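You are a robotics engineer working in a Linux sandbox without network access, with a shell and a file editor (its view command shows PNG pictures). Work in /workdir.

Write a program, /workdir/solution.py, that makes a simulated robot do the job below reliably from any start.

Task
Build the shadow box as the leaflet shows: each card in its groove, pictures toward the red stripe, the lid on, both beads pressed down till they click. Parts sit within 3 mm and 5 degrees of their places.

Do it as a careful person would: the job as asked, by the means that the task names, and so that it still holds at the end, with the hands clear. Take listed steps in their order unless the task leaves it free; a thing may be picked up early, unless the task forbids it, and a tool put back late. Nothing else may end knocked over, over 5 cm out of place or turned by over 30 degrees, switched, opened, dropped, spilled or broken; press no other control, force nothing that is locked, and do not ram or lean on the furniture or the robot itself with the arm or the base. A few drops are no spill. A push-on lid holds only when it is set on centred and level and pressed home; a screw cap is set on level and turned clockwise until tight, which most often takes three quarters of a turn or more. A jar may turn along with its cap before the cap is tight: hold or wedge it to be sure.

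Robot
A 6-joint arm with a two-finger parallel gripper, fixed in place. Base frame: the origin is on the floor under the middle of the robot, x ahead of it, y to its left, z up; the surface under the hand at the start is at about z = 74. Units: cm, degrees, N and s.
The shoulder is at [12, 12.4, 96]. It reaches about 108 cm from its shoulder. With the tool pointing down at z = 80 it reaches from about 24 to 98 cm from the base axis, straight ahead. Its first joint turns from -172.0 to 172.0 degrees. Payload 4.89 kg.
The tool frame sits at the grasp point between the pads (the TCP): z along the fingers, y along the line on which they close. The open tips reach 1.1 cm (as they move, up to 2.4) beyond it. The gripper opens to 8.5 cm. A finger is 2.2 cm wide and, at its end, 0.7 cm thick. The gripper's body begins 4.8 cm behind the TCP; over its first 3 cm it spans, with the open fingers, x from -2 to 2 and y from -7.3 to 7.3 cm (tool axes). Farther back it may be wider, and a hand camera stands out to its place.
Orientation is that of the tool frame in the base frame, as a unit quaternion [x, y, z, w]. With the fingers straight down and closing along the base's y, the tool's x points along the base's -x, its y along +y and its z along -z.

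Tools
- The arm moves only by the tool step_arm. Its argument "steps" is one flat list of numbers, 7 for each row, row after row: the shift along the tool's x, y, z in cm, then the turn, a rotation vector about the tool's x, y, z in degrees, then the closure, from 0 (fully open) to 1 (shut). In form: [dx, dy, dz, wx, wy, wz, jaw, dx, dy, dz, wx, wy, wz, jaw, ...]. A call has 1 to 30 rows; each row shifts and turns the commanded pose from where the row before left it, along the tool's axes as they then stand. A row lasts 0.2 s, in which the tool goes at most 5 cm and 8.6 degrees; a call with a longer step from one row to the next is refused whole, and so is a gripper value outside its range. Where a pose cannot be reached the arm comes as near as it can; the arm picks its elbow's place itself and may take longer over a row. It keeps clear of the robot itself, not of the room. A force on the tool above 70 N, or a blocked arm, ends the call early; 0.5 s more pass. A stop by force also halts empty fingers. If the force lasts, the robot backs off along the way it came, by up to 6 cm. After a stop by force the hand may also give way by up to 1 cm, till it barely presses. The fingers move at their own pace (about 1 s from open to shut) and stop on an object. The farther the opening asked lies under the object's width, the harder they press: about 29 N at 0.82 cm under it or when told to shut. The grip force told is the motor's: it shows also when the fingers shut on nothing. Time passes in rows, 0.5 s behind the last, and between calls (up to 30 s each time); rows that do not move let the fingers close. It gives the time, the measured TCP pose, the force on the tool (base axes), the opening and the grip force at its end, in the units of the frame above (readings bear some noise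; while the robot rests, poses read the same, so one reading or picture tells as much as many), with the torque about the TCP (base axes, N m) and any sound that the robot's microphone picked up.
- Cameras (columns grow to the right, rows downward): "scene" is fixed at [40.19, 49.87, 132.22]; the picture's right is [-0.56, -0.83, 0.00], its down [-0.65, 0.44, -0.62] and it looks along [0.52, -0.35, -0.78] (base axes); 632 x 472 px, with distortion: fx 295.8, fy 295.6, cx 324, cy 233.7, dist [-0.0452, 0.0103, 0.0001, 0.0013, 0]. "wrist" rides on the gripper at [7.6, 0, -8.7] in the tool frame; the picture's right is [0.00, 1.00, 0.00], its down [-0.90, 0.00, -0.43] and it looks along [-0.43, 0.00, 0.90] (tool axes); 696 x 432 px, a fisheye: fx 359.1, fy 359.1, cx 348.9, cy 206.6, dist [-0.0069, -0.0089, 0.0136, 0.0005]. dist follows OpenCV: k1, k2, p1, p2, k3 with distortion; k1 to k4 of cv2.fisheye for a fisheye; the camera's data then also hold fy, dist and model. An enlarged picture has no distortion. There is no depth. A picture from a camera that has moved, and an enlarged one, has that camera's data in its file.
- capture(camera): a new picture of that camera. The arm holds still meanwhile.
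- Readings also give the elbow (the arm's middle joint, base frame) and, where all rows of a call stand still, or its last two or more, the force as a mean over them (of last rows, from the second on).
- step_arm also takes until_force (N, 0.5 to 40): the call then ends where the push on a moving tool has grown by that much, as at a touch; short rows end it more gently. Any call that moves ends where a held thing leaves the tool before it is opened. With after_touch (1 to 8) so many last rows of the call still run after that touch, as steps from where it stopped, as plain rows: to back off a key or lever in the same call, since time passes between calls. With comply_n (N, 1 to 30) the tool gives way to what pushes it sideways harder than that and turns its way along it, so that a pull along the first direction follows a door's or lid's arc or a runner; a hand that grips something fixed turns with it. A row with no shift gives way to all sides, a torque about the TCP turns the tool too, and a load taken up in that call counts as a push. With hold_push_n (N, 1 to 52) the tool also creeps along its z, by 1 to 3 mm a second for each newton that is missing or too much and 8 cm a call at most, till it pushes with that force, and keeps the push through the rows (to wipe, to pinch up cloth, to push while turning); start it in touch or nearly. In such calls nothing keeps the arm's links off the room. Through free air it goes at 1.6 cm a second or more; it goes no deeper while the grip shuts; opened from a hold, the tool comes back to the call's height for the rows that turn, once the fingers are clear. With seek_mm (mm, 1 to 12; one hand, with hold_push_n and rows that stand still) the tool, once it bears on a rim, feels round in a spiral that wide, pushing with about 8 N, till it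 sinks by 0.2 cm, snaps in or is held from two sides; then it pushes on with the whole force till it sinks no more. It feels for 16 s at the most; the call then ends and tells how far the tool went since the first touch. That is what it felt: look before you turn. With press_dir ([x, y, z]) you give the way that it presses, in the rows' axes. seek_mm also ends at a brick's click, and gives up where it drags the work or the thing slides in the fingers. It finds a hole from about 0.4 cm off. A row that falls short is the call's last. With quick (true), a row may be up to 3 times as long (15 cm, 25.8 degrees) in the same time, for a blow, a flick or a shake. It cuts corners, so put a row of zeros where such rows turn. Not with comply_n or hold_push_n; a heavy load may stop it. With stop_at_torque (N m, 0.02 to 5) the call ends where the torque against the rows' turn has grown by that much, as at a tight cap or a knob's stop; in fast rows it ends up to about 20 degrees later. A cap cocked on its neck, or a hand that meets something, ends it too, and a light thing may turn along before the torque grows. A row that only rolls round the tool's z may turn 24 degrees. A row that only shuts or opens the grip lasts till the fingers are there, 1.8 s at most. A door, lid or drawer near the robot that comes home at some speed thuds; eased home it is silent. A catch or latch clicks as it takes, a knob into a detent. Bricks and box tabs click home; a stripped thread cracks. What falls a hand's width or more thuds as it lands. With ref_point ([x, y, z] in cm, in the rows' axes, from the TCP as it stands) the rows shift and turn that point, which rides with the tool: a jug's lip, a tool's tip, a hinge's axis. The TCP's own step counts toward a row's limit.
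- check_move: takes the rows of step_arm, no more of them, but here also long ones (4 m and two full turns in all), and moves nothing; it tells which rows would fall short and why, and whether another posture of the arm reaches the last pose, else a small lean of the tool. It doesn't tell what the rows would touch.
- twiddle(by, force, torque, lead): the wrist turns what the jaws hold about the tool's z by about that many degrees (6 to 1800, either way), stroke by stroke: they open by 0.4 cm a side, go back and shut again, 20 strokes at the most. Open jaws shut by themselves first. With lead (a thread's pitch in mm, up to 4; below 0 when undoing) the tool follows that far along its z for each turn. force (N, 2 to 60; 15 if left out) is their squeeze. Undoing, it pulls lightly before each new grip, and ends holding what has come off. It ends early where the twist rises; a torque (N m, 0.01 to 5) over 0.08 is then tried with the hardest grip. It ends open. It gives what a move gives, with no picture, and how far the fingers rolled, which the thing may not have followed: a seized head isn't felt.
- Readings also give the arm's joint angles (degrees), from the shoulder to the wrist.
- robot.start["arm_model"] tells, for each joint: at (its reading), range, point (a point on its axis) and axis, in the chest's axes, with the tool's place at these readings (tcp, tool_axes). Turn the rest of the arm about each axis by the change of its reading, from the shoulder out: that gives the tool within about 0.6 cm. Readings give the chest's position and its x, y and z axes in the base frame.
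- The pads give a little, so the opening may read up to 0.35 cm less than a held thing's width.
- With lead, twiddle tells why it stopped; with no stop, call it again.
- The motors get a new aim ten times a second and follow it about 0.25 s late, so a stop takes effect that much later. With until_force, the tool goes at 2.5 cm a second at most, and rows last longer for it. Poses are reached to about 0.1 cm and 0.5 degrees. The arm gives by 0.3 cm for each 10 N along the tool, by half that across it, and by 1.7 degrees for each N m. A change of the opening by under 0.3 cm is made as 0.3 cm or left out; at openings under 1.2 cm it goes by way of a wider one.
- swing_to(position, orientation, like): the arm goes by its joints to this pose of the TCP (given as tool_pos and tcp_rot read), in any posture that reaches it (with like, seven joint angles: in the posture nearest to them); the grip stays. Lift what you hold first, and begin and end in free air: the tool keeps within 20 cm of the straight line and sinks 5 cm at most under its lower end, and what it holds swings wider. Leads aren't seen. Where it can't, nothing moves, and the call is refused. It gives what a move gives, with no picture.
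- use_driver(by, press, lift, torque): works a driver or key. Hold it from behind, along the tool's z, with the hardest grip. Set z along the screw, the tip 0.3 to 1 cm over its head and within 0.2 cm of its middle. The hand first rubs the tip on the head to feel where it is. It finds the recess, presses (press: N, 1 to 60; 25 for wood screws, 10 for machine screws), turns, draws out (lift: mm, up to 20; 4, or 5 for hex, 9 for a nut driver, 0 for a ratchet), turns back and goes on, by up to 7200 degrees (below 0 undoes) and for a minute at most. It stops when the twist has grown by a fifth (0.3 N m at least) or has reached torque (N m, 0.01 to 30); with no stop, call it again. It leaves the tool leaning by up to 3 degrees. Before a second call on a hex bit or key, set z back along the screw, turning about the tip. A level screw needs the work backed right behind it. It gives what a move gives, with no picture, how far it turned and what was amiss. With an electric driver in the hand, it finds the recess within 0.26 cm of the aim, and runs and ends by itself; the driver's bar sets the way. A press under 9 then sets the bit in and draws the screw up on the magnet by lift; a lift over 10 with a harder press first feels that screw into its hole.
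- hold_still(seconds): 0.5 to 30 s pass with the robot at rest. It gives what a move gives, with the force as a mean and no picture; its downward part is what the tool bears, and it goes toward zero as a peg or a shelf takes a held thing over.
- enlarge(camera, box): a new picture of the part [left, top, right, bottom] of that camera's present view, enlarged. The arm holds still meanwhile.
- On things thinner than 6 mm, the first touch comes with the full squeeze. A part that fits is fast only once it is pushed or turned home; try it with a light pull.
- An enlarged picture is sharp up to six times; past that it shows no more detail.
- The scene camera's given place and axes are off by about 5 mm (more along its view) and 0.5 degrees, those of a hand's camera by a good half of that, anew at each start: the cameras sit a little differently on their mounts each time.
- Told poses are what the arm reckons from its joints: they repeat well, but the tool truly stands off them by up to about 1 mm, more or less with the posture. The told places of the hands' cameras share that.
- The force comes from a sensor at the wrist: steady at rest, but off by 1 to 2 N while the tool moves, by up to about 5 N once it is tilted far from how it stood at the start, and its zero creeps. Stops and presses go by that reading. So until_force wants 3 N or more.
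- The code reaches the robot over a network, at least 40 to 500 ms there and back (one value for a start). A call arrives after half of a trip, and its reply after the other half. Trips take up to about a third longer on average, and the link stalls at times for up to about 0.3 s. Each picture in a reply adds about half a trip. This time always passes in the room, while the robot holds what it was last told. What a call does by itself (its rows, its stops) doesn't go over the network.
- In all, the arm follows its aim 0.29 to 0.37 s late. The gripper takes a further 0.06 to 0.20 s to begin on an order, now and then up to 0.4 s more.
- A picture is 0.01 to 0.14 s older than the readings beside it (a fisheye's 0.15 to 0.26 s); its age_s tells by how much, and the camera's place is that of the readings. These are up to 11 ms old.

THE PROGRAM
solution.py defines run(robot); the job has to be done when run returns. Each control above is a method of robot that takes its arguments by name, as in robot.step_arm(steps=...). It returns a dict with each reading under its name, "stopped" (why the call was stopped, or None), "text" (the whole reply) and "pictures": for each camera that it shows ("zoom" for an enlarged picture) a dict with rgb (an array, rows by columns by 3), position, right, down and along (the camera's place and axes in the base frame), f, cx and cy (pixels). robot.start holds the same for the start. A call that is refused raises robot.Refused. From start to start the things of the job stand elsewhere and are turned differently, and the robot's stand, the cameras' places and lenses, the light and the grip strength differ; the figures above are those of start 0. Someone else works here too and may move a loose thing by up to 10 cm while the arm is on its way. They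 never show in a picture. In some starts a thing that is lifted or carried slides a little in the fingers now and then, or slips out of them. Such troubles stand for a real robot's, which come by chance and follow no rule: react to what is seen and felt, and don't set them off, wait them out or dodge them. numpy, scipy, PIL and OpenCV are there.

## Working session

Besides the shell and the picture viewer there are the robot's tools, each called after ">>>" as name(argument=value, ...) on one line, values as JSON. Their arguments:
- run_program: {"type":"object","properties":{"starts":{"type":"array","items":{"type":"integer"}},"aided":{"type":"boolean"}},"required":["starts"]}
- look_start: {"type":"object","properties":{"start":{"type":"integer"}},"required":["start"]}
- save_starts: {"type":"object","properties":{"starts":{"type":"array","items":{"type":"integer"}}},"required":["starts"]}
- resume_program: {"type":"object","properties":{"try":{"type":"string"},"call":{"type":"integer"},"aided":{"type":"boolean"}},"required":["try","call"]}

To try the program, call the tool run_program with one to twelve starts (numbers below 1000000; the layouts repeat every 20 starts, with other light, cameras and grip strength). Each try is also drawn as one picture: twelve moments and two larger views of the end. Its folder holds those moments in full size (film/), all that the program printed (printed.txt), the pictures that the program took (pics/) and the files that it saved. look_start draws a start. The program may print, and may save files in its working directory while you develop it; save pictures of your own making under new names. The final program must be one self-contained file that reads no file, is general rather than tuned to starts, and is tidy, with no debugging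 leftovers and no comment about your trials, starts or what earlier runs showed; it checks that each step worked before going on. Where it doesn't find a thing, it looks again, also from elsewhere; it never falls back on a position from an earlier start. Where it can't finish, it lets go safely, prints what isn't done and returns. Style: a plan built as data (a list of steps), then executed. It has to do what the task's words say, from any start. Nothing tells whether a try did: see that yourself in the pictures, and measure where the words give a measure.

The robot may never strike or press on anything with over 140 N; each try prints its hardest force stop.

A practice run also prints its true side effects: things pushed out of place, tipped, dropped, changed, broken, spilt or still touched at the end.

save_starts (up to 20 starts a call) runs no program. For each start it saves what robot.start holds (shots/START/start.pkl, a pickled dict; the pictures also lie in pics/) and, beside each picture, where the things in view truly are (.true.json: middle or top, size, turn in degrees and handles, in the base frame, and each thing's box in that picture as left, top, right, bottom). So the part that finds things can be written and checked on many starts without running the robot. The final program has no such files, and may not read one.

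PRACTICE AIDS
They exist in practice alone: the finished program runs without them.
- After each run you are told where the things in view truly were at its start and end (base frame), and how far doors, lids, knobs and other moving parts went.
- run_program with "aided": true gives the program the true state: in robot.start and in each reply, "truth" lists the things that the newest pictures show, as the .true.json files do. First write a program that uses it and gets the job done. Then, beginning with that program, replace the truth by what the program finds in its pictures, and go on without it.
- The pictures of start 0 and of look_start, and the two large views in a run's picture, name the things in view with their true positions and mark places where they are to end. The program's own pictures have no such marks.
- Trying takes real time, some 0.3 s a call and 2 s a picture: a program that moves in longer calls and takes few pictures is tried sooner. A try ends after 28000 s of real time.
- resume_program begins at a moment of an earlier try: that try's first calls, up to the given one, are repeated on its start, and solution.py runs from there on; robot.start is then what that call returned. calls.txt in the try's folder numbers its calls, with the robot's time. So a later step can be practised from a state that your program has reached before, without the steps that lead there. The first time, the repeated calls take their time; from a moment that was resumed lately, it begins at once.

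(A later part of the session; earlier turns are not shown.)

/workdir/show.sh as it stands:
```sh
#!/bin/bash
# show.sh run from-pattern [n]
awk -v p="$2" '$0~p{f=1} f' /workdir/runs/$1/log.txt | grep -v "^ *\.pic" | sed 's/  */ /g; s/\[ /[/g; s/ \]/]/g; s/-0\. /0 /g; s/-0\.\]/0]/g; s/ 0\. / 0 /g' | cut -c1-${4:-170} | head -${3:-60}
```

```bash
cd /workdir && cat src/55_bench.py
```

```text
# ---------------------------------------------------------------- the place of work

# Sides to look from, as the hand's heading in the kit's frame and its lean.
WIDE_SIDES = [(180, 20), (125, 5), (235, 5), (180, -10), (90, 0), (270, 0), (150, 20), (210, 20), (90, -20), (270, -20)]
CLOSE_SIDES = [(180, 25), (90, 25), (270, 25), (0, 20), (135, 25), (225, 25), (45, 20), (315, 20),
               (180, 0), (90, 0), (270, 0), (90, -30), (270, -30), (45, -30), (0, -30)]
HOVER = 3.0
FEELING_ROUND = [(0, 0), (0, 0), (1, 0), (0, 1), (0, -1), (-1, 0), (1, 1), (1, -1), (-1, -1), (-1, 1),
                 (2, 0), (-2, 0), (0, 2), (0, -2)]


class Part:
    """A loose thing and where it was seen last."""

    def __init__(self, shape, name=None):
        self.shape, self.name, self.pose = shape, name, None
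        self.sure, self.done = False, False

    def points(self, pose=None):
        return carry(self.pose if pose is None else pose, self.shape.points)


# A way to take a part, in the part's frame: the tool's pose as the fingers shut, where its approach starts,
# its pose once the part has settled in the grip, and (in the base frame) poses that the part may be put down in.
Grasp = namedtuple("Grasp", "pose before hold goals")


def viewpoint(target, heading, lean, distance):
    """The tool's pose from which the hand's camera sees the target well clear of the fingers."""
    sight = np.add(CAMERA_PLACE, distance * np.array([-0.26, 0, 0.965]))
    return shift(*target) @ pointing_down(heading, lean) @ shift(*-sight)


class Bench:
    """Knows where things are, and moves the hand between them."""

    def __init__(self, robot):
        self.arm, self.kit = Arm(robot), np.eye(4)
        self.parts = {name: Part(CARD, name) for name in CARD_LINES}
        self.parts.update({"lid": Part(LID), "first bead": Part(BEAD), "second bead": Part(BEAD),
                           "leaflet": Part(leaflet_shape(0.5)), "case": Part(ROUGH_CASE)})
        self.case, self.leaflet = self.parts["case"], self.parts["leaflet"]
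        self.beads = [part for part in self.parts.values() if part.shape is BEAD]
        self.held, self.in_hand, self.failed = None, None, []
        self.troubles, self.attempt = (Trouble, robot.Refused), 0

    def loose(self, *left_out):
        """The solids of the loose things."""
        parts = [part for part in self.parts.values() if part.pose is not None and part not in left_out]
        poses = [self.arm.pose @ self.in_hand if part is self.held else part.pose for part in parts]
        return [solid for part, pose in zip(parts, poses) for solid in moved_solids(pose, part.shape.solids)]

    def things(self, *left_out):
        return moved_solids(self.kit, FITTINGS) + self.loose(*left_out)

    def ground(self):
        return moved_solids(self.kit, GROUND)

    def room(self, poses, opening, *left_out, load=()):
        """For each pose of the tool, how far the hand and its load stay from everything else."""
        balls = np.vstack([hand_balls(round(opening, 1)), np.insert(np.reshape(load, (-1, 3)), 3, 0.8, axis=1)])
        points = carry_all(np.reshape(poses, (-1, 4, 4)), balls[:, :3])
        solids = ROBOT_BODY + self.ground() + self.things(self.held, *left_out)
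        return (distance_to(solids, points) - balls[:, 3]).min(1)

    def wrist_room(self, postures):
        wrist = np.vstack([self.arm.chain.wrist_points(posture) for posture in postures])
        return distance_to(self.ground() + self.things(self.held), wrist).min()

    def way(self, start, joints, target, opening, *left_out, load=()):
        """A free path that the arm can follow and the joint angles at its end, or None."""
        if any(near(target, pose, 0.5, 4) for pose in self.failed):
            return None
        ends = min(self.room([start, target], opening, *left_out).min() - 0.1, -0.2 if self.held else 0.3)
        routes = (route(start, target, self.kit[2, 3] + height) for height in (0, 10, 15, 19, 23, 27, 32, 38, 44))
        free = (up + across + down for up, across, down in routes
                if self.room(across + [(up or [start])[-1]], opening, *left_out, load=load).min() > 0.8
                and self.room(up + down + [target], opening, *left_out).min() > ends)
        for path in islice(free, 3):
            postures = self.arm.chain.follow([start] + path, joints)
            if postures and self.wrist_room(postures[::-2]) > min(7, self.wrist_room([joints]) - 0.5):
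                return path, postures[-1]
        return None

    def try_to_go(self, target):
        """Travels to the pose if there is a free way. Returns whether there was."""
        arm = self.arm
        load = () if self.held is None else self.held.points(self.in_hand)[::4]
        way = self.way(arm.pose, arm.joints, target, arm.opening, load=load)
        if way and (arm.follow(way[0]) or not near(arm.pose, target, 1, 3)):
            self.failed.append(target)
            raise Trouble("the hand was stopped on its way")
        return bool(way)

    def go(self, targets):
        """Travels to the first of the poses that there is a way to, and returns its number."""
        for i, target in enumerate(targets):
            if self.room(target, self.arm.opening)[0] > 0.1 and self.try_to_go(target):
                return i
        raise Trouble("the hand can't get there")

    def look_from(self, sides, count, points, distance, in_sight=0.0, margin=0.0):
        """Pictures of the points from the first so many sides (heading, lean) that the arm gets to."""
        views, middle = [], (points.min(0) + points.max(0)) / 2
        for heading, lean in sides:
            pose = viewpoint(middle, heading_of(self.kit) + heading, lean, distance)
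            eye = carry(pose, CAMERA_PLACE)
            free = np.mean(first_hit(eye, points - eye, self.things()) > 0.9)
            useful = len(views) < count and free >= in_sight
            if useful and self.room(pose, FULL_OPENING)[0] > 1.5 and self.try_to_go(pose):
                if self.arm.jaw:
                    self.arm.open_to(FULL_OPENING)
                views.append(self.arm.look(points, margin))
                views[-1].backdrop = moved_solids(self.leaflet.pose, BACKDROP)
        return views

    def look_round(self, place):
        """Wide pictures of the surroundings of a place, from several sides. Notes where board and leaflet stand."""
        points, leaflet = ring(*place[:2], self.kit[2, 3] + 3, 19)[:, 0], self.leaflet
        views = self.look_from(np.add(WIDE_SIDES, (17, 8)) if self.attempt % 2 else WIDE_SIDES, 4, points, 46)
        self.fit_board(views)
        spread = [0.3, 1.5, 1e-3, 1e-3, 1e-3, 0.7]
        pose, support = search_pose(views, LEAFLET, leaflet.pose, spread, 0.4, self.loose(leaflet))
        if support > 0.45:
            leaflet.pose = pose
        return views

    def move_case(self, pose):
        """Notes where the case stands, with all that is fitted to it."""
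        motion = pose @ inv(self.case.pose)
        for part in self.parts.values():
            if part.done or part is self.case:
                part.pose = motion @ part.pose

    def sight_board(self):
        """A view of the board from above and its pose. Looks where the room's camera shows it, else all round."""
        arm = self.arm
        self.kit, _ = find_board(arm.look_from_room())
        lookouts = [self.kit @ shift(-12, y) for y in (0, 25, -25)]
        lookouts += [spin("z", bearing) @ shift(48, 0, TABLE_Z + BOARD_THICKNESS) for bearing in (0, 30, -30, 60, -60)]
        for lookout in lookouts:
            if self.try_to_go(shift(z=38) @ lookout @ pointing_down(180)):
                view = arm.look()
                kit, support = max((fit_pose([view], BARE_BOARD, guess, [3, 3, 0.3, 0.01, 0.01, 3], (20, 12, 8, 5, 3))
                                    for guess in (self.kit, find_board(view)[0])), key=score_of)
                if support > 0.45:
                    return view, kit
        raise Trouble("the board wasn't found")

    def find_kit(self):
        """Finds board, leaflet and case, and tunes the hand's camera on the board's wood and on the case."""
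        arm = self.arm
        arm.open_to(FULL_OPENING)
        view, kit = self.sight_board()
        self.kit = self.case.pose = kit
        wood = view.sample(view.pixels(carry(kit, np.linspace(BARE_BOARD.points, BARE_BOARD.points / 2, 5)[1:])))
        arm.cast = arm.cast + np.median(wood - wood[..., 1:2], axis=(0, 1))
        self.leaflet.pose, _ = find_leaflet(View(view.picture, arm.opening, cast=arm.cast), kit)
        self.fit_case([view], 0.5)
        sides = [(145, 25), (215, 25), (270, -5), (90, -5), (180, 10), (180, 30)]
        views = self.look_from(sides, 4, self.case.points(), 29 + self.attempt)
        if len(views) < 3:
            raise Trouble("the hand can't get round the case")
        lens, case, support = calibrate(views, self.case.pose, self.loose(self.case))
        if support < 0.45:
            raise Trouble("the views of the case don't agree")
        arm.lens, self.case.pose = lens, case
        self.kit = case if near(kit, case, 1.2, 2) else shift(z=case[2, 3] - kit[2, 3]) @ kit

    def fit_board(self, views):
        spread = [0.3, 0.3, 1e-3, 1e-3, 1e-3, 0.4]
        kit, support = fit_pose(views, BOARD_WITH_STANDS, self.kit, spread, (12, 8, 5, 3, 2), self.loose())
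        if support > 0.35:
            self.kit = kit

    def fit_case(self, views, needed):
        """Measures anew just where the case stands, seeking it farther off if it has moved."""
        lid, cover = self.parts["lid"], self.loose(self.case, *[part for part in self.parts.values() if part.done])
        shape, spread = CLOSED_CASE if lid.done else CASE, np.array([0.3, 0.3, 1e-3, 1e-3, 1e-3, 0.6])
        fits = [fit_pose(views, shape, self.case.pose, spread, (7, 5, 3, 2), cover)]
        for factor, blur, tries in ((2, 0.3, 2000), (16, 0.8, 20000)):
            if fits[-1][1] < needed:
                fits.append(search_pose(views, shape, self.case.pose, factor * spread, blur, cover, tries))
        pose, support = max(fits, key=score_of)
        if support < 0.35:
            raise Trouble("the case isn't where it was")
        self.move_case(pose)

    def track_case(self):
        """Looks at the case from where the hand is, and returns that view. The case must be close to where it was."""
        before, view = self.case.pose, self.arm.look(np.vstack([self.case.points(), self.arm.pose[:3, 3]]))
        self.fit_case([view], 0.5)
        if not near(before, self.case.pose, 1, 4):
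            raise Trouble("the case has been moved")
        return view

    def choose_grasp(self, part, opening, release, grasps):
        """The first of the grasps, with a goal of it, that the hand has room and reach for; else None."""
        arm = self.arm
        for first in range(0, len(grasps), 60):
            batch = grasps[first:first + 60]
            for grasp, room in zip(batch, self.room([part.pose @ grasp.pose for grasp in batch], opening, part)):
                before = part.pose @ grasp.before
                approach = room > 0.03 and line(before, part.pose @ grasp.pose, 0.7)
                if not approach or self.room(approach, opening, part).min() < 0.03 or self.room(before, opening) < 0.2:
                    continue
                goals = [goal for goal in grasp.goals if self.room(goal @ grasp.hold, release, part)[0] > 0]
                way = goals and self.way(arm.pose, arm.joints, before, opening)
                postures = way and arm.chain.follow(approach, way[1])
                load = part.points(inv(grasp.hold))[::4]
                for goal in goals[:12] if postures else ():
                    if self.way(approach[-1], postures[-1], goal @ grasp.hold, release, part, load=load):
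                        return grasp, goal
        return None

    def take(self, part, opening, grasp, widths, look_again, margin=0.0):
        """Goes to the part, measures it once more, grips it and lifts it a little."""
        arm = self.arm
        arm.open_to(opening)
        self.go([part.pose @ grasp.before])
        pose, support = look_again(arm.look(part.points(), margin))
        if support < 0.3 or norm(pose[:3, 3] - part.pose[:3, 3]) > 0.8:
            raise Trouble("it isn't where it was")
        part.pose = pose
        arm.settle(pose @ grasp.before, [0, 0, TIP])
        if arm.slide(pose @ grasp.pose, 0.4, force=4) and not near(arm.pose, pose @ grasp.pose, 0.3, 3):
            self.failed.append(pose @ grasp.before)
            arm.slide(pose @ grasp.before)
            raise Trouble("the fingers met something")
        arm.open_to(0)
        if not widths[0] < arm.opening < widths[1]:
            self.failed.append(pose @ grasp.before)
            arm.open_to(opening)
            arm.slide(pose @ grasp.before)
            raise Trouble("the fingers missed it")
        self.held, self.in_hand = part, inv(grasp.hold)
        if arm.rise(2.5, 0.5, force=8) and arm.rise(1.5, 0.5, force=8):
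            self.failed.append(pose @ grasp.before)
            arm.slide(pose @ grasp.pose, 0.5, force=25)
            self.let_go(opening)
            raise Trouble("it is caught")

    def note_held(self, pose, support):
        """Notes how the held part was seen to sit in the fingers."""
        if support < 0.42:
            raise Trouble("it has slid too far in the fingers")
        self.in_hand = inv(self.arm.pose) @ pose

    def held_pose(self):
        return self.arm.pose @ self.in_hand

    def height_over(self, goal):
        return (self.held_pose() - goal)[2, 3]

    def sink(self, goal, height, stride):
        """Lowers the held part to a height over the goal, also past a mere rub. Returns whether it met a stop."""
        for _ in range(4):
            before = self.height_over(goal)
            if self.arm.opening < 0.1:
                raise Trouble("it slipped out of the fingers")
            if not self.arm.lower(before - height, stride, 4.5):
                return False
            if self.height_over(goal) < 0.15 or self.height_over(goal) > before - 0.15:
                break
        return True

    def fit_in(self, place, measure, depth, step):
        """Lowers the held part into a place that deep, feeling round in steps where it stands up on a rim.

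        Before each go, `measure` looks from just above; `place` tells the pose that the part is to have.
        """
        for x, y in FEELING_ROUND:
            self.go([shift(z=depth + HOVER) @ place() @ inv(self.in_hand)])
            measure()
            goal = shift(*self.kit[:3, :3] @ (step * x, step * y, 0)) @ place()
            foot = carry(inv(goal), [*goal[:2, 3], self.held.points(goal)[:, 2].min()])
            self.arm.settle(shift(z=depth + HOVER - 0.8) @ goal @ inv(self.in_hand), carry(self.in_hand, foot))
            legs = [(depth - 1, 0.12), (1.5, 0.5)] * (depth > 3) + [(-1, 0.1)]
            any(self.sink(goal, height, stride) for height, stride in legs)
            if self.height_over(goal) < min(depth - 0.5, 2.5):
                return
            slid = max(self.height_over(goal) - depth, 0)
            self.in_hand = inv(self.arm.pose) @ shift(z=-slid) @ self.held_pose()
            self.arm.rise(depth + HOVER - self.height_over(goal), 0.7)
        raise Trouble("it doesn't go into its place")

    def let_go(self, opening):
        """Opens the fingers and draws them back."""
        self.held.pose, self.held = self.held_pose(), None
        self.arm.open_to(opening)
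        self.arm.slide(self.arm.pose @ shift(z=-3), 0.7)

    def set_down(self, goal, opening):
        """Carries the held part over the goal, lowers it till it rests and lets go."""
        self.go([shift(z=2.5) @ goal @ inv(self.in_hand)])
        self.arm.settle(shift(z=2.5) @ goal @ inv(self.in_hand), self.in_hand[:3, 3])
        self.arm.lower(3.3, 0.15, 3)
        self.let_go(opening)
```

```bash
cd /workdir && cat src/60_job.py
```

```text
# ---------------------------------------------------------------- the job

SEARCH_PLACES = [(3, -26), (3, 24), (0, 0), (-18, 22), (-18, -22), (8, 46), (3, -46), (20, 0)]
FINGER_GAP = 0.8
CARD_OPENING, LID_OPENING = CARD_THICKNESS + 2 * FINGER_GAP, LID_THICKNESS + 2 * FINGER_GAP
KNOB_OPENING, BEAD_OPENING = 4.5, 3.2
SIDES, LEANS = (0, 90, 180, 270), (0, 25, -25, 45, -45)
BITES = [(0, 1.9), (0, 1.2), (20, 1.5), (35, 1.3), (20, 0.9), (35, 0.85), (50, 1.0), (35, 0.55), (50, 0.6), (65, 0.7)]
FREE_SPOTS = [(3, 34, 0), (-3, 32, 0), (-1, -31, 0), (7, -31, 0), (3, -36, 0)]


def edge_grasp(edge, goals, flip, lean, tilt=0.0, depth=1.9):
    """The fingers on the faces of a flat thing, `depth` inside one of its edges.

    The hand leans in the thing's plane by `lean`. To get under a thing that lies, it turns about the edge by `tilt`.
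    """
    hand = shift(-depth) @ spin("y", 90) @ pointing_down(90 + flip, lean) @ shift(z=-TIP)
    pose = edge @ spin("y", -tilt) @ shift(z=np.sign(tilt) * FINGER_GAP) @ hand
    return Grasp(pose, shift(*(depth + 1.5) * edge[:3, 0]) @ pose, edge @ hand, goals)


def turn_of(pose):
    """How many quarter turns a card is from standing upright; 3 if it doesn't stand on an edge."""
    return 3 if np.abs(pose[2, :2]).max() < 0.98 else 1 - int(round(pose[2, 0]))


def in_order(ranked):
    """The things of a list of (rank, thing), the lowest rank first."""
    return [thing for _, thing in sorted(ranked, key=lambda entry: entry[0])]


def straight_grasp(pose, goals):
    return Grasp(pose, pose @ shift(z=-3.5), pose, goals)


class Job(Bench):
    """The steps of the plan. Each returns whether its part is now in place, and is called until it is."""

    def slot(self, stand):
        return self.kit @ shift(*stand) @ UPRIGHT

    def seat(self, groove):
        return self.case.pose @ shift((2.5 - groove) * GROOVE_PITCH, 0, CASE_FLOOR) @ UPRIGHT

    def survey(self, case):
        """Finds the kit, tells the cards in the stands apart, and notes where lid and beads are."""
        for part in self.parts.values():
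            part.pose = None
        self.find_kit()
        cards = [self.parts[name] for name in CARD_LINES]
        for x, y in SEARCH_PLACES[:2]:
            views = self.look_round(carry(self.kit, (x, y, 0)))
            for stand in (stand for stand in STANDS if stand[1] * y > 0):
                pose, support = self.fit_standing_card(views, self.slot(stand))
                if support > 0.3:
                    fits = [(*self.way_round(card, views, pose, last=pose), card) for card in cards]
                    pose, _, card = max(fits, key=score_of)
                    card.pose, card.sure = pose, True
                    cards.remove(card)
            self.note_beads(views)
            if self.parts["lid"].pose is None:
                self.spot_lid(self.parts["lid"], views, None)
        return True

    # ---- finding the parts

    def search(self, part, spot):
        """Looks for a part that isn't known to be anywhere: round its last place first, then all over the table."""
        last, part.pose = part.pose, None
        places = carry(self.kit, [(x, y, 0) for x, y in SEARCH_PLACES])
        if last is not None:
            places = [last[:3, 3], *sorted(places, key=lambda place: norm(place - last[:3, 3]))]
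        for place in places:
            views = self.look_round(place)
            self.note_beads(views)
            if len(views) > 1 and spot(part, views, last):
                return
        raise Trouble("it is nowhere to be seen")

    def fit_standing_card(self, views, guess):
        return search_pose(views, CARD, guess, [0.1, 0.3, 0.15, 0.3, 0.7, 0.3], 0.2, self.things())

    def way_round(self, card, views, pose, support=1.0, last=None):
        """Which way round the card would lie at this pose, and how sure it is that this is the card."""
        cover, poses, looks = self.things(card), [pose @ flip for flip in FLIPS], (CARD_LOOKS[card.name], BACK_LOOK)
        score = [mark_score(views, card.name, T, cover) + 0.6 * look_score(views, T, CARD_HALF, looks, cover)
                 + (0 if last is None else 0.01 * np.trace(last[:3, :3].T @ T[:3, :3])) for T in poses]
        return poses[np.argmax(score)], max(score) * support

    def spot_card(self, card, views, last):
        """Seeks the card at its last place, in the free stands and grooves, and then wherever else it may rest."""
        def free(poses):
            return [pose for pose in poses if pose is not None and views[0].sees(pose[None, :3, 3])[0]
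                    and np.median(distance_to(self.loose(self.case), card.points(pose))) > 1]

        def judged(fits, least):
            fits = [self.way_round(card, views, pose, support, last) for pose, support, *_ in fits if support > 0.45]
            return [fit for fit in fits if fit[1] > least]

        found = judged([self.fit_standing_card(views, pose) for pose in free([last, *map(self.slot, STANDS)])], 0.3)
        found += judged([(pose, 0.8) for pose in free(map(self.seat, range(6)))], 0.56)
        if all(certainty < 0.65 for _, certainty in found):
            found += judged(self.find_flat(views, CARD, CARD_HALF, (CARD_LOOKS[card.name], BACK_LOOK), 0.6), 0.33)
        if found:
            card.pose, card.sure = max(found, key=score_of)[0], True
        return card.sure

    def spot_lid(self, lid, views, last):
        fits = self.find_flat(views, LID, CASE_HALF, (LID_LOOK, LID_LOOK), KNOB_TOP)
        pose, certainty = max(((pose, support * alike) for pose, support, alike in fits), key=score_of, default=(0, 0))
        if certainty > 0.5:
            ways = pose, pose @ shift(z=LID_THICKNESS) @ spin("x", 180)
            lid.pose = max(ways, key=lambda way: sum(knob_vote(view, way, self.things()) for view in views))
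            lid.sure = True
        return lid.sure

    def find_flat(self, views, shape, half, looks, gap):
        """Fits of a flat thing within this gap of something that bears it; the leaflet's pictures have none."""
        bearers = self.ground() + self.things(self.leaflet)
        return [fit for fit in find_plates(views, shape, half, looks, self.ground(), self.things())
                if distance_to(bearers, carry(fit[0], shape.points)).min() < gap]

    def loose_beads_in(self, view):
        """The rough places of the beads in a view, but for those already fitted and those printed on the leaflet."""
        shams = [part for part in self.beads if part.done] + [self.leaflet]
        cover = [solid for part in shams for solid in moved_solids(part.pose, part.shape.solids)]
        bearers = self.ground() + self.things(*shams, *self.beads) + moved_solids(self.case.pose, FILLED_CASE)
        return [place for place in spot_beads(view, bearers) if view.sees(place[None], cover)[0]]

    def note_beads(self, views):
        """Takes the places that two views agree on for those of the beads that are still to be fitted."""
        seen, places = [place for view in views for place in self.loose_beads_in(view)], []
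        for place in seen:
            alike = [other for other in seen if norm(other - place) < 1.3]
            if len(alike) > 1 and all(norm(other - place) > 1.5 for other in places):
                places.append(np.mean(alike, axis=0))
        for bead, place in zip([bead for bead in self.beads if not bead.done], places):
            bead.pose, bead.sure = shift(*place), False

    def spot_bead(self, bead, views=None, last=None):
        """Looks closely at the place of a bead, to tell how it lies."""
        if bead.pose is None:
            return False
        rough, bead.pose, sights = bead.pose[:3, 3], None, []
        for view in self.look_from(CLOSE_SIDES, 3, rough + BEAD.points, 28, in_sight=0.7, margin=4):
            places = self.loose_beads_in(view)
            sights += [(view, min(places, key=lambda place: norm(place - rough)))] if places else []
        if len(sights) < 2:
            return False
        views, places = zip(*sights)
        pose, support = fit_bead(views, crossing([view.eye for view in views], places), self.loose())
        if support > 0.45 and all(norm((pose - other.pose)[:3, 3]) > 1.5 for other in self.beads if other.done):
            bead.pose, bead.sure = shift(*pose[:3, 3]) if tilt_of(pose) < 20 else pose, True
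        return bead.sure

    # ---- the cards

    def take_card(self, card, grasp):
        def look_again(view):
            spread = [0.1, 0.15, 0.2, 0.7, 0.7, 0.3]
            return fit_pose([view], CARD, card.pose, spread, (16, 10, 6, 3, 2), self.things(card))

        self.take(card, CARD_OPENING, grasp, (0.1, 1.5), look_again)
        self.draw_clear(card)

    def draw_clear(self, card):
        """Draws the held card sideways out of another card's window, or from under it, where it has to."""
        others = self.loose(card, self.case, *self.beads)
        ahead = card.points(self.held_pose()) + np.arange(0, 10, 0.25)[:, None, None] * (0, 0, 1)
        for length, heading in product((0, 1, 2, 3.5, 5, 7), range(0, 360, 30)):
            step = carry(spin("z", heading), (length, 0, 0))
            path = line(self.arm.pose, shift(*step) @ self.arm.pose, 0.5)
            if distance_to(others, ahead + step).min() > 0.4 and self.room(path, self.arm.opening).min() > 0:
                if length:
                    self.arm.follow(path, until_force=4)
                return

    def insert_card(self, card, groove):
        def measure():
            pose = sight_held_card(self.track_case(), self.held_pose())
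            self.in_hand = inv(self.arm.pose) @ pose

        if not card.sure:
            self.search(card, self.spot_card)
        if near(card.pose, self.seat(groove), 0.3, 4):
            return self.check_card(card, groove, self.look_from(CLOSE_SIDES, 2, self.case.points(), 29))
        top = edge_of(CARD_HALF, 0)
        grasps = [edge_grasp(top, [self.seat(groove)], flip, lean) for lean in (14, 22, 30) for flip in (0, 180)]
        choice = turn_of(card.pose) == 0 and self.choose_grasp(card, CARD_OPENING, 0.7, grasps)
        if not choice:
            return self.stand_card(card)
        self.take_card(card, choice[0])
        self.fit_in(lambda: self.seat(groove), measure, CASE_TOP - CASE_FLOOR, 0.2)
        self.let_go(0.7)
        return self.check_card(card, groove, [self.arm.look(self.case.points())])

    def check_card(self, card, groove, views):
        """Whether the views show the card all the way down in its groove."""
        self.fit_case(views, 0.4)
        pose, support = fit_pose(views, CARD, self.seat(groove), [0.1] * 6, (7, 5, 3, 2), self.things(card))
        seated = support > 0.3 and near(pose, self.seat(groove), 0.3, 4)
        card.pose, card.sure = self.seat(groove) if seated else pose, support > 0.3
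        return seated

    def card_rests(self, card):
        """The poses in which the card can stand in the free stands, the most upright and the handiest first."""
        turns = [(0, 0), (90, 2.5), (90, -2.5), (270, 2.5), (270, -2.5), (180, 0)]
        rests = [self.kit @ shift(x, y + aside, CARD_HALF[turn % 180 // 90]) @ spin("z", facing) @ spin("y", -90)
                 @ spin("z", turn) for (x, y), facing, (turn, aside) in product(STANDS, (0, 180), turns)]
        rests = [rest for rest in rests if distance_to(self.loose(card), card.points(rest)).min() > 1]
        return sorted(rests, key=lambda T: (turn_of(T), norm(carry(T, (20, 0, 0))) + norm((T - card.pose)[:3, 3]) / 2))

    def card_grasps(self, card):
        """The grasps by which the card can be stood up better than it is, or at least otherwise; the surest first."""
        rests = np.array([rest for rest in self.card_rests(card) if not near(rest, card.pose, 6, 10)])
        turns, present, ranked = np.array([turn_of(rest) for rest in rests]), turn_of(card.pose), []
        for side, flip, lean, along in product(SIDES, (0, 180), LEANS, (0, 2, -2, 4, -4)):
            edge = edge_of(CARD_HALF, side) @ shift(y=along)
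            from_above = (rests @ edge_grasp(edge, None, flip, lean).hold)[:, 2, 2] < -0.6
            turn = turns[from_above].min(initial=4)
            goals = list(rests[from_above & (turns == turn)])
            for (rank, (tilt, depth)), sign in product(enumerate(BITES), (1, -1)):
                if turn <= present and (present == 3 if tilt else sign > 0):
                    grasp = edge_grasp(edge, goals, flip, lean, sign * tilt, depth)
                    ranked.append((rank + 1.5 * turn + 9 * (turn == present) + abs(lean) / 30 + abs(along) / 4, grasp))
        return in_order(ranked)

    def stand_card(self, card):
        """Takes a card by whichever edge the fingers get round, and stands it in a stand."""
        views = self.look_from(CLOSE_SIDES, 3, card.points(), 30, in_sight=0.5, margin=3)
        self.fit_board(views)
        pose, support = fit_plate(views, CARD, CARD_HALF, card.pose, self.ground(), self.things(card))
        card.pose, certainty = self.way_round(card, views, pose, support, card.pose)
        if support < 0.35 or certainty < 0.15:
            raise Trouble("it isn't where it was")
        choice = self.choose_grasp(card, CARD_OPENING, CARD_OPENING, self.card_grasps(card))
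        if not choice:
            raise Trouble("there is no way to take it")
        self.take_card(card, choice[0])
        self.put_card_in_stand(card, [choice[1]] + self.card_rests(card))
        return False

    def put_card_in_stand(self, card, rests):
        """Stands the held card in the first of these poses that the hand gets to."""
        rests = [rest for rest in rests if (rest @ inv(self.in_hand))[2, 2] < -0.6
                 and self.room(rest @ inv(self.in_hand), CARD_OPENING)[0] > 0]
        rest = rests[self.go([shift(z=STAND_HEIGHT + HOVER) @ rest @ inv(self.in_hand) for rest in rests])]
        on_board, jaws = inv(self.kit) @ rest, ring(*rest[:2, 3], self.kit[2, 3], 8)[:, 0]
        self.fit_in(lambda: self.kit @ on_board, lambda: self.fit_board([self.arm.look(jaws)]), STAND_HEIGHT, 0.15)
        self.let_go(CARD_OPENING)
        card.pose, card.sure = self.kit @ on_board, False

    # ---- the lid

    def sight_lid(self, lid, view):
        return search_pose([view], LID, lid.pose, [0.2, 0.2, 0.2, 1, 1, 1], 0.2, self.ground() + self.things(lid))

    def put_lid_on(self, lid):
        def measure():
            view = arm.look(lid.points(self.held_pose()))
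            self.note_held(*search_pose([view], LID, self.held_pose(), [0.1, 0.1, 0.4, 1.5, 1.5, 1.5], 0.15))

        if not lid.sure:
            self.search(lid, self.spot_lid)
        arm, homes = self.arm, [self.case.pose @ shift(z=CASE_TOP) @ spin("z", turn) for turn in (0, 180)]
        if any(near(lid.pose, home, 0.25, 2) for home in homes):
            return True
        grasps = [straight_grasp(shift(z=1.0) @ pointing_down(heading, lean) @ shift(z=-TIP - abs(lean) / 60), homes)
                  for lean in (0, -15, 15, -30, 30) for heading in (90, 270, 0, 180, 45, 135, 225, 315)]
        choice = self.choose_grasp(lid, KNOB_OPENING, 3.2, grasps)
        if not choice:
            return self.turn_lid_up(lid)
        self.take(lid, KNOB_OPENING, choice[0], (1.2, 2.6), lambda view: self.sight_lid(lid, view))
        on_case, depth = inv(self.case.pose) @ choice[1], PEG_TOP - CASE_TOP
        over = shift(z=depth + HOVER) @ choice[1] @ inv(self.in_hand)
        self.go(sorted([over @ shift(y=side * 15) for side in (1, -1)], key=lambda T: norm((T - arm.pose)[:3, 3])))
        self.track_case()
        self.fit_in(lambda: self.case.pose @ on_case, measure, depth, 0.15)
        self.let_go(3.2)
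        lid.pose, support = self.sight_lid(lid, arm.look(lid.points()))
        lid.sure = support > 0.3
        return lid.sure and near(lid.pose, self.case.pose @ on_case, 0.25, 2)

    def lid_rests(self, lid, side):
        """Poses of the lid on the free spots, knob up and with this side raised; the handiest first."""
        edge, ranked = edge_of(CASE_HALF, side), []
        half = norm(edge[:3, 3])
        for slope, spot, heading in product((25, 40), FREE_SPOTS, range(0, 360, 45)):
            raised = self.kit @ shift(*spot) @ spin("z", heading) @ shift(-half) @ spin("y", -slope) @ shift(2 * half)
            if distance_to(self.things(lid), lid.points(raised @ inv(edge))).min() > 0.5:
                ranked.append((slope + abs(norm(carry(raised, (25, 0, 0))[:2]) - 55), raised @ inv(edge)))
        return in_order(ranked)

    def turn_lid_up(self, lid):
        """Takes the lid by an edge and lays it down so that its knob can be taken."""
        rests, grasps = {side: self.lid_rests(lid, side) for side in SIDES}, []
        for (tilt, depth), lean, along, side, flip, sign in product(BITES, LEANS, (0, 3, -3), SIDES, (0, 180), (1, -1)):
            edge = edge_of(CASE_HALF, side) @ shift(0, along, LID_THICKNESS / 2)
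            grasps.append(edge_grasp(edge, rests[side], flip, lean, sign * tilt, depth))
        choice = self.choose_grasp(lid, LID_OPENING, LID_OPENING, grasps)
        if not choice:
            raise Trouble("there is no way to take it")
        self.take(lid, LID_OPENING, choice[0], (0.3, 2), lambda view: self.sight_lid(lid, view))
        self.set_down(choice[1], LID_OPENING)
        lid.sure = False
        return False

    # ---- the beads

    def take_bead(self, bead, grasp):
        self.take(bead, BEAD_OPENING, grasp, (1.4, 2.6), lambda view: sight_bead(view, bead.pose, [2]), margin=4)

    def press_bead_on(self, bead, side):
        arm = self.arm
        if not bead.sure and not self.spot_bead(bead):
            self.search(bead, self.spot_bead)

        def home():
            return self.case.pose @ shift(0, side * PEG_Y, CASE_TOP + LID_THICKNESS + BEAD_RADIUS)

        def measure():
            self.track_case()
            self.note_held(*sight_bead(arm.look(bead.points(self.held_pose()), margin=4), self.held_pose(), [0, 1]))

        arm.clicked = False
        if tilt_of(bead.pose) < 25 and norm((bead.pose - home())[:3, 3]) < 0.7:
            return self.push_bead_home(bead, home())
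        grasps = []
        for depth, lean, heading in product((0.7, 0.1), (0, 12, -12, 24, -24), range(0, 360, 15)):
            pose = pointing_down(heading, lean) @ shift(z=depth - abs(lean) / 70 - TIP)
            homes = [home() @ spin("z", turn - heading) for turn in (180, 90 * side, -90 * side)]
            grasps.append(straight_grasp(pose, homes))
        choice = tilt_of(bead.pose) < 25 and self.choose_grasp(bead, BEAD_OPENING, 2.8, grasps)
        if not choice:
            return self.turn_bead_up(bead)
        self.take_bead(bead, choice[0])
        turn = inv(home()) @ choice[1]
        self.fit_in(lambda: home() @ turn, measure, PEG_TOP - CASE_TOP - LID_THICKNESS, 0.13)
        self.let_go(2.8)
        return self.check_bead(bead, home()) and self.push_bead_home(bead, home())

    def check_bead(self, bead, home):
        bead.pose, support = sight_bead(self.arm.look(bead.points(home), margin=4), home, [0, 1])
        bead.sure = support > 0.3 and norm((bead.pose - home)[:3, 3]) < 0.7
        return bead.sure

    def push_bead_home(self, bead, home):
        """Presses a bead that sits on its peg down with the shut fingertips."""
        arm = self.arm
        arm.open_to(0)
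        self.go([home @ shift(z=BEAD_RADIUS + 2.5 + TIP) @ pointing_down(heading) for heading in (180, 90, 270)])
        arm.lower(3, 0.12, 4)
        seated = arm.press_till_click() and abs((carry(arm.pose, (0, 0, TIP)) - home[:3, 3])[2] - BEAD_RADIUS) < 0.5
        arm.rise(3)
        arm.open_to(BEAD_OPENING)
        return self.check_bead(bead, home) and seated

    def turn_bead_up(self, bead):
        """Sets a bead down on a free spot: upright if one grasp can do that, else on its side."""
        def on_spot(rest, spot):
            return shift(*spot[:2], spot[2] - bead.points(rest)[:, 2].min()) @ rest

        toward = np.degrees(np.arctan2(bead.pose[1, 2], bead.pose[0, 2]))
        level = inv(bead.pose) @ shift(*bead.pose[:3, 3])
        spots = sorted(carry(self.kit, FREE_SPOTS), key=lambda spot: abs(norm(spot[:2]) - 60))
        spots = [spot for spot in spots if distance_to(self.things(bead), spot + (0, 0, 1)) > 4][:2]
        leans, ranked = (0, 15, -15, 30, -30, 40, -40), []
        for turn, lean, after in product(range(0, 360, 15), leans, leans):
            if turn % 180 == 0 or after == 0:
                hand = level @ pointing_down(toward + turn, lean)
                rests = [pointing_down(heading, after) @ inv(hand) for heading in range(0, 360, 45)]
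                goals, left = [on_spot(rest, spot) for spot in spots for rest in rests], tilt_of(rests[0])
                rank = max(left, 20) if left < 32 else 50 + abs(left - 90) + (turn % 90 > 0) * 10
                rank += 0.1 * (abs(lean) + abs(after))
                for aside, depth in product((0, 0.3, -0.3, 0.6, -0.6), (0.4, 0, -0.15, -0.3, -0.45)):
                    grasp = straight_grasp(hand @ shift(aside, 0, depth - TIP), goals)
                    ranked.append((rank + 9 * abs(aside) - 150 * depth, grasp))
        choice = self.choose_grasp(bead, BEAD_OPENING, BEAD_OPENING, in_order(ranked))
        if not choice:
            raise Trouble("there is no way to take it")
        self.take_bead(bead, choice[0])
        self.set_down(choice[1], BEAD_OPENING)
        bead.sure = False
        return False

    # ---- running the plan

    def free_hand(self):
        """After a trouble: puts down what is still held, or notes where it was lost."""
        arm, part = self.arm, self.held
        if not part:
            return
        arm.open_to(0)
        try:
            if arm.opening < 0.1:
                arm.rise(3, force=8)
            elif part.shape is CARD:
                self.put_card_in_stand(part, self.card_rests(part))
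            else:
                self.set_down(part.pose, arm.opening + 0.8)
        finally:
            if self.held and arm.opening > 0.1:
                arm.lower(30, 0.5, 4)
                self.let_go(arm.opening + 0.8)
            elif self.held:
                part.pose, self.held = self.held_pose(), None

    def withdraw(self):
        """Puts down whatever is held and takes the hand clear of the work."""
        with suppress(*self.troubles):
            self.free_hand()
        with suppress(*self.troubles):
            self.arm.rise(max(self.kit[2, 3] + 28 - self.arm.pose[2, 3], 0))
            self.arm.open_to(FULL_OPENING)

    def carry_out(self, action, name, *details):
        """Works at one step of the plan. Returns whether it is done."""
        part = self.parts[name]
        for self.attempt in range(ATTEMPTS):
            try:
                self.free_hand()
                part.done = getattr(self, action)(part, *details)
            except self.troubles as trouble:
                print(f"{name}: {trouble}")
                part.sure = False
            if part.done:
                return True
        return False


def run(robot):
    job = Job(robot)
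    left = list(dropwhile(lambda step: job.carry_out(*step), PLAN))
    job.withdraw()
    for action, name, *_ in left:
        print(f"not done: {action.replace('_', ' ')} ({name})")
    if not left:
        print("The shadow box is built.")
```

```bash
cd /workdir && ./show.sh 029_start49 "." 70 200
```

```text
>survey case [call 0 t=0.0]
 ~find_board (<[10.57 -53.45 75.05] r[0 0 0]>, 0.25)
 ~find_board (<[-10.79 -29.18 0.] r[0 0 -136.]>, 0.38)
 ~fit_pose BARE_BOARD (<[-0.4 0.93 0] r[0. 0 0.5]>, 0.08) d [-0.4 0.93 0 0 0 0.47]
 ~fit_pose BARE_BOARD (<[-10.8 -29.18 0] r[0 0 -136.]>, 0.38) d [0. 0 0 0 0 -0.01]
 #6 out of reach, approached as far as the arm can: row 4 (row 4: the arm would meet the robot's body; short by 2. [16. 50.6 -1.8] w 8.32
 !!TROUBLE the hand was stopped on its way [call 6] line 1071
>survey case [call 6 t=8.5]
 ~find_board (<[-1.13 -14.9 0] r[0 0 -3.5]>, 0.26) 2s
 #9 out of reach, approached as far as the arm can: row 1 (row 1: the arm would meet the robot's body; short by 2. [16. 50.1 -1.4] w 8.32
 !!TROUBLE the hand was stopped on its way [call 9] line 1071
>survey case [call 9 t=11.4]
 ~find_board (<[-0.02 0.19 0.] r[0. 0 0.]>, 0.25) 2s
 #12 out of reach, approached as far as the arm can: row 5 (row 5: the arm would meet the robot's body; short by 3. [-0.2 0 0.5] w 8.51
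 !!TROUBLE the hand was stopped on its way [call 12] line 1071
>survey case [call 12 t=15.0]
 ~find_board (<[1.28 -1.07 0] r[0 0 2.5]>, 0.21) 3s
 #15 out of reach, approached as far as the arm can: row 4 (row 4: the arm would meet the robot's body; short by 0 [9.8 37.4 4.3] w 8.51
 !!TROUBLE the hand was stopped on its way [call 15] line 1071
>survey case [call 15 t=18.5]
 ~find_board (<[-1.27 0.48 0.] r[0. 0 -2.4]>, 0.22) 3s
 #18 out of reach, approached as far as the arm can: row 4 (row 4: the arm would meet the robot's body; short by 1. [-0.2 -0.1 0.7] w 8.51
 !!TROUBLE the hand was stopped on its way [call 18] line 1071
>survey case [call 18 t=22.1]
 ~find_board (<[1.68 -0.2 0] r[0 0 3.2]>, 0.16)
 #21 out of reach, approached as far as the arm can: row 1 (row 1: the arm would meet the robot's body; short by 2. [-0.1 0 0.7] w 8.51
 !!TROUBLE the hand was stopped on its way [call 21] line 1071
>survey case [call 21 t=25.0]
 ~find_board (<[-2.17 0.31 0] r[0 0 -3.5]>, 0.26)
 #24 out of reach, approached as far as the arm can: row 4 (row 4: the arm would meet the robot's body; short by 2. [10.5 40.3 3.1] w 8.42
 !!TROUBLE the hand was stopped on its way [call 24] line 1071
>survey case [call 24 t=28.5]
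 ~find_board (<[1.55 -0.3 0.] r[0 0 2.6]>, 0.20)
 !!TROUBLE the hand was stopped on its way [call 27] line 1071
>survey case [call 27 t=35.4]
 ~find_board (<[-10.28 14.81 0.] r[0. 0 -12.3]>, 0.24) 3s
 ~find_board (<[50.78 33.63 0] r[0. 0 -31.3]>, 0.76) 3s
 ~fit_pose BARE_BOARD (<[0. 0 0.] r[0. 0 0.]>, 0.00) d [0. 0 0 0. 0 0.]
 ~fit_pose BARE_BOARD (<[51.02 33.7 -0.29] r[0. 0 -31.4]>, 0.76) d [0.17 0.19 -0.29 0 0. -0.04]
 ~find_leaflet (<[21.43 -8.1 -1.06] r[0 0 -4.8]>, 0.78) 3s
 ~fit_pose CASE (<[-0.12 -0.03 0] r[0 0 -0.2]>, 0.54) d [-0.12 -0.03 0 0 0 -0.15]
 =truth shadow box p [3.56 0.55 0.94] -135.00 0
 =truth shadow box l [31.11 -10.56 12.54] -140.00 0
 ~calibrate ([-0.13 0.32 -0.55 -0.2 -0.06 0.15 0.03], <[0.46 0.66 0.31] r[0 0 -0.3]>, 0.71) 16s
 ~fit_pose BOARD_WITH_STANDS (<[0.05 0.01 0] r[0. 0 0]>, 0.70) d [0.05 0.01 0 0 0. -0.01] 2s
 ~search_pose LEAFLET (<[21.38 -10.21 -1.37] r[0 0 -5.3]>, 0.72) d [0.53 -1.52 0 0. 0 -0.85] 8s
 ~search_pose CARD (<[11.58 -18. 4.9] r[-0.2 -90. 0.1]>, 0.85) d [-0.1 0 -0.08 -0.03 -0.02 0.2] 11s
 ~search_pose CARD (<[2.54 -17.99 4.93] r[0. -90. 0.]>, 0.85) d [-0.07 0.01 -0.04 0.03 0.03 -0.03] 9s
 ~search_pose CARD (<[-6.5 -18. 4.96] r[0.1 -89.7 0.]>, 0.79) d [-0.04 0 0 0.05 0.29 -0.03] 6s
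 ~search_pose LID (<[5.03 -34.22 -0.04] r[0.4 -0.3 -89.9]>, 0.90) d [0.05 0.11 -0.2 -0.02 0.56 0.22] 9s
 <find_flat [1] <[5.03 -34.22 -0.04 0.90 30s
 <spot_lid True <[5.03 -34.22 -0.04] r[0.4 -0.3 -89.9]> 30s
 ~fit_pose BOARD_WITH_STANDS (<[-0.13 -0.06 0] r[0 0 0.]>, 0.71) d [-0.13 -0.06 0 0 0 0.03]
 ~search_pose LEAFLET (<[21.46 -10.31 -1.37] r[0 0 -5.6]>, 0.52) d [-0.03 -0.14 0 0 0 -0.22]
 ~search_pose CARD (<[11.56 29.03 4.96] r[-0.1 -90. 0.]>, 0.92) d [-0.04 0.03 -0.06 -0.03 -0.02 0.06] 3s
 ~search_pose CARD (<[2.54 21.02 4.98] r[0.2 -90. -0.1]>, 0.87) d [-0.02 0.02 -0.04 0.05 0 -0.22]
 ~search_pose CARD (<[-6.57 18.02 4.94] r[0.1 -88.9 0.]>, 0.71) d [-0.06 0.02 0.07 0.07 1.1 -0.05]
>insert_card yellow sunset card 0 [call 68 t=115.4]
 <choose_grasp (G[5.43 -0.58 0]z[-0.97 0.24 0.]x[-0.24 -0.97 0.], <[4.83 0.04 6.6] r[0 -90. 0]>)
 >take yellow sunset card [call 68 t=115.4]
 ~fit_pose CARD (<[11.5 29.01 4.98] r[-0.1 -90.1 0.]>, 0.91) d [0.02 -0.01 0.06 -0.03 -0.06 0.]
 =truth yellow sunse [4.74 0.09 19.63] -135.00 0 in tool [0.7 0.01 5.51]
 ~fit_pose CASE (<[0.07 0.1 0.] r[0. 0 0]>, 0.78) d [-0.01 0.05 0 0 0 0]
 ~sight_held_card [0. 0.05 0 0 0 -0.66]
 #89 stopped in row 16 touch [-0.4 -0.4 1.3] w 0.20 <[4.87 0.08 6.79] r[-0.3 -90.2 -0.2]>
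 #90 stopped in row 4: touch [0.3 0.4 1.5] w 0.20 <[4.88 0.08 6.78] r[0 -90.2 -0.2]>
 =truth yellow sunse [4.95 0.02 6.63] -135.00 0
 ~fit_pose CASE (<[0.08 0.07 0.] r[0. 0 0]>, 0.73) d [0.02 -0.03 0 0 0 0.02]
 ~fit_pose CARD (<[4.85 0.07 6.61] r[0 -90. 0]>, 0.88) d [0.01 0 -0.01 -0.05 -0.02 0.]
<insert_card True 22s
```

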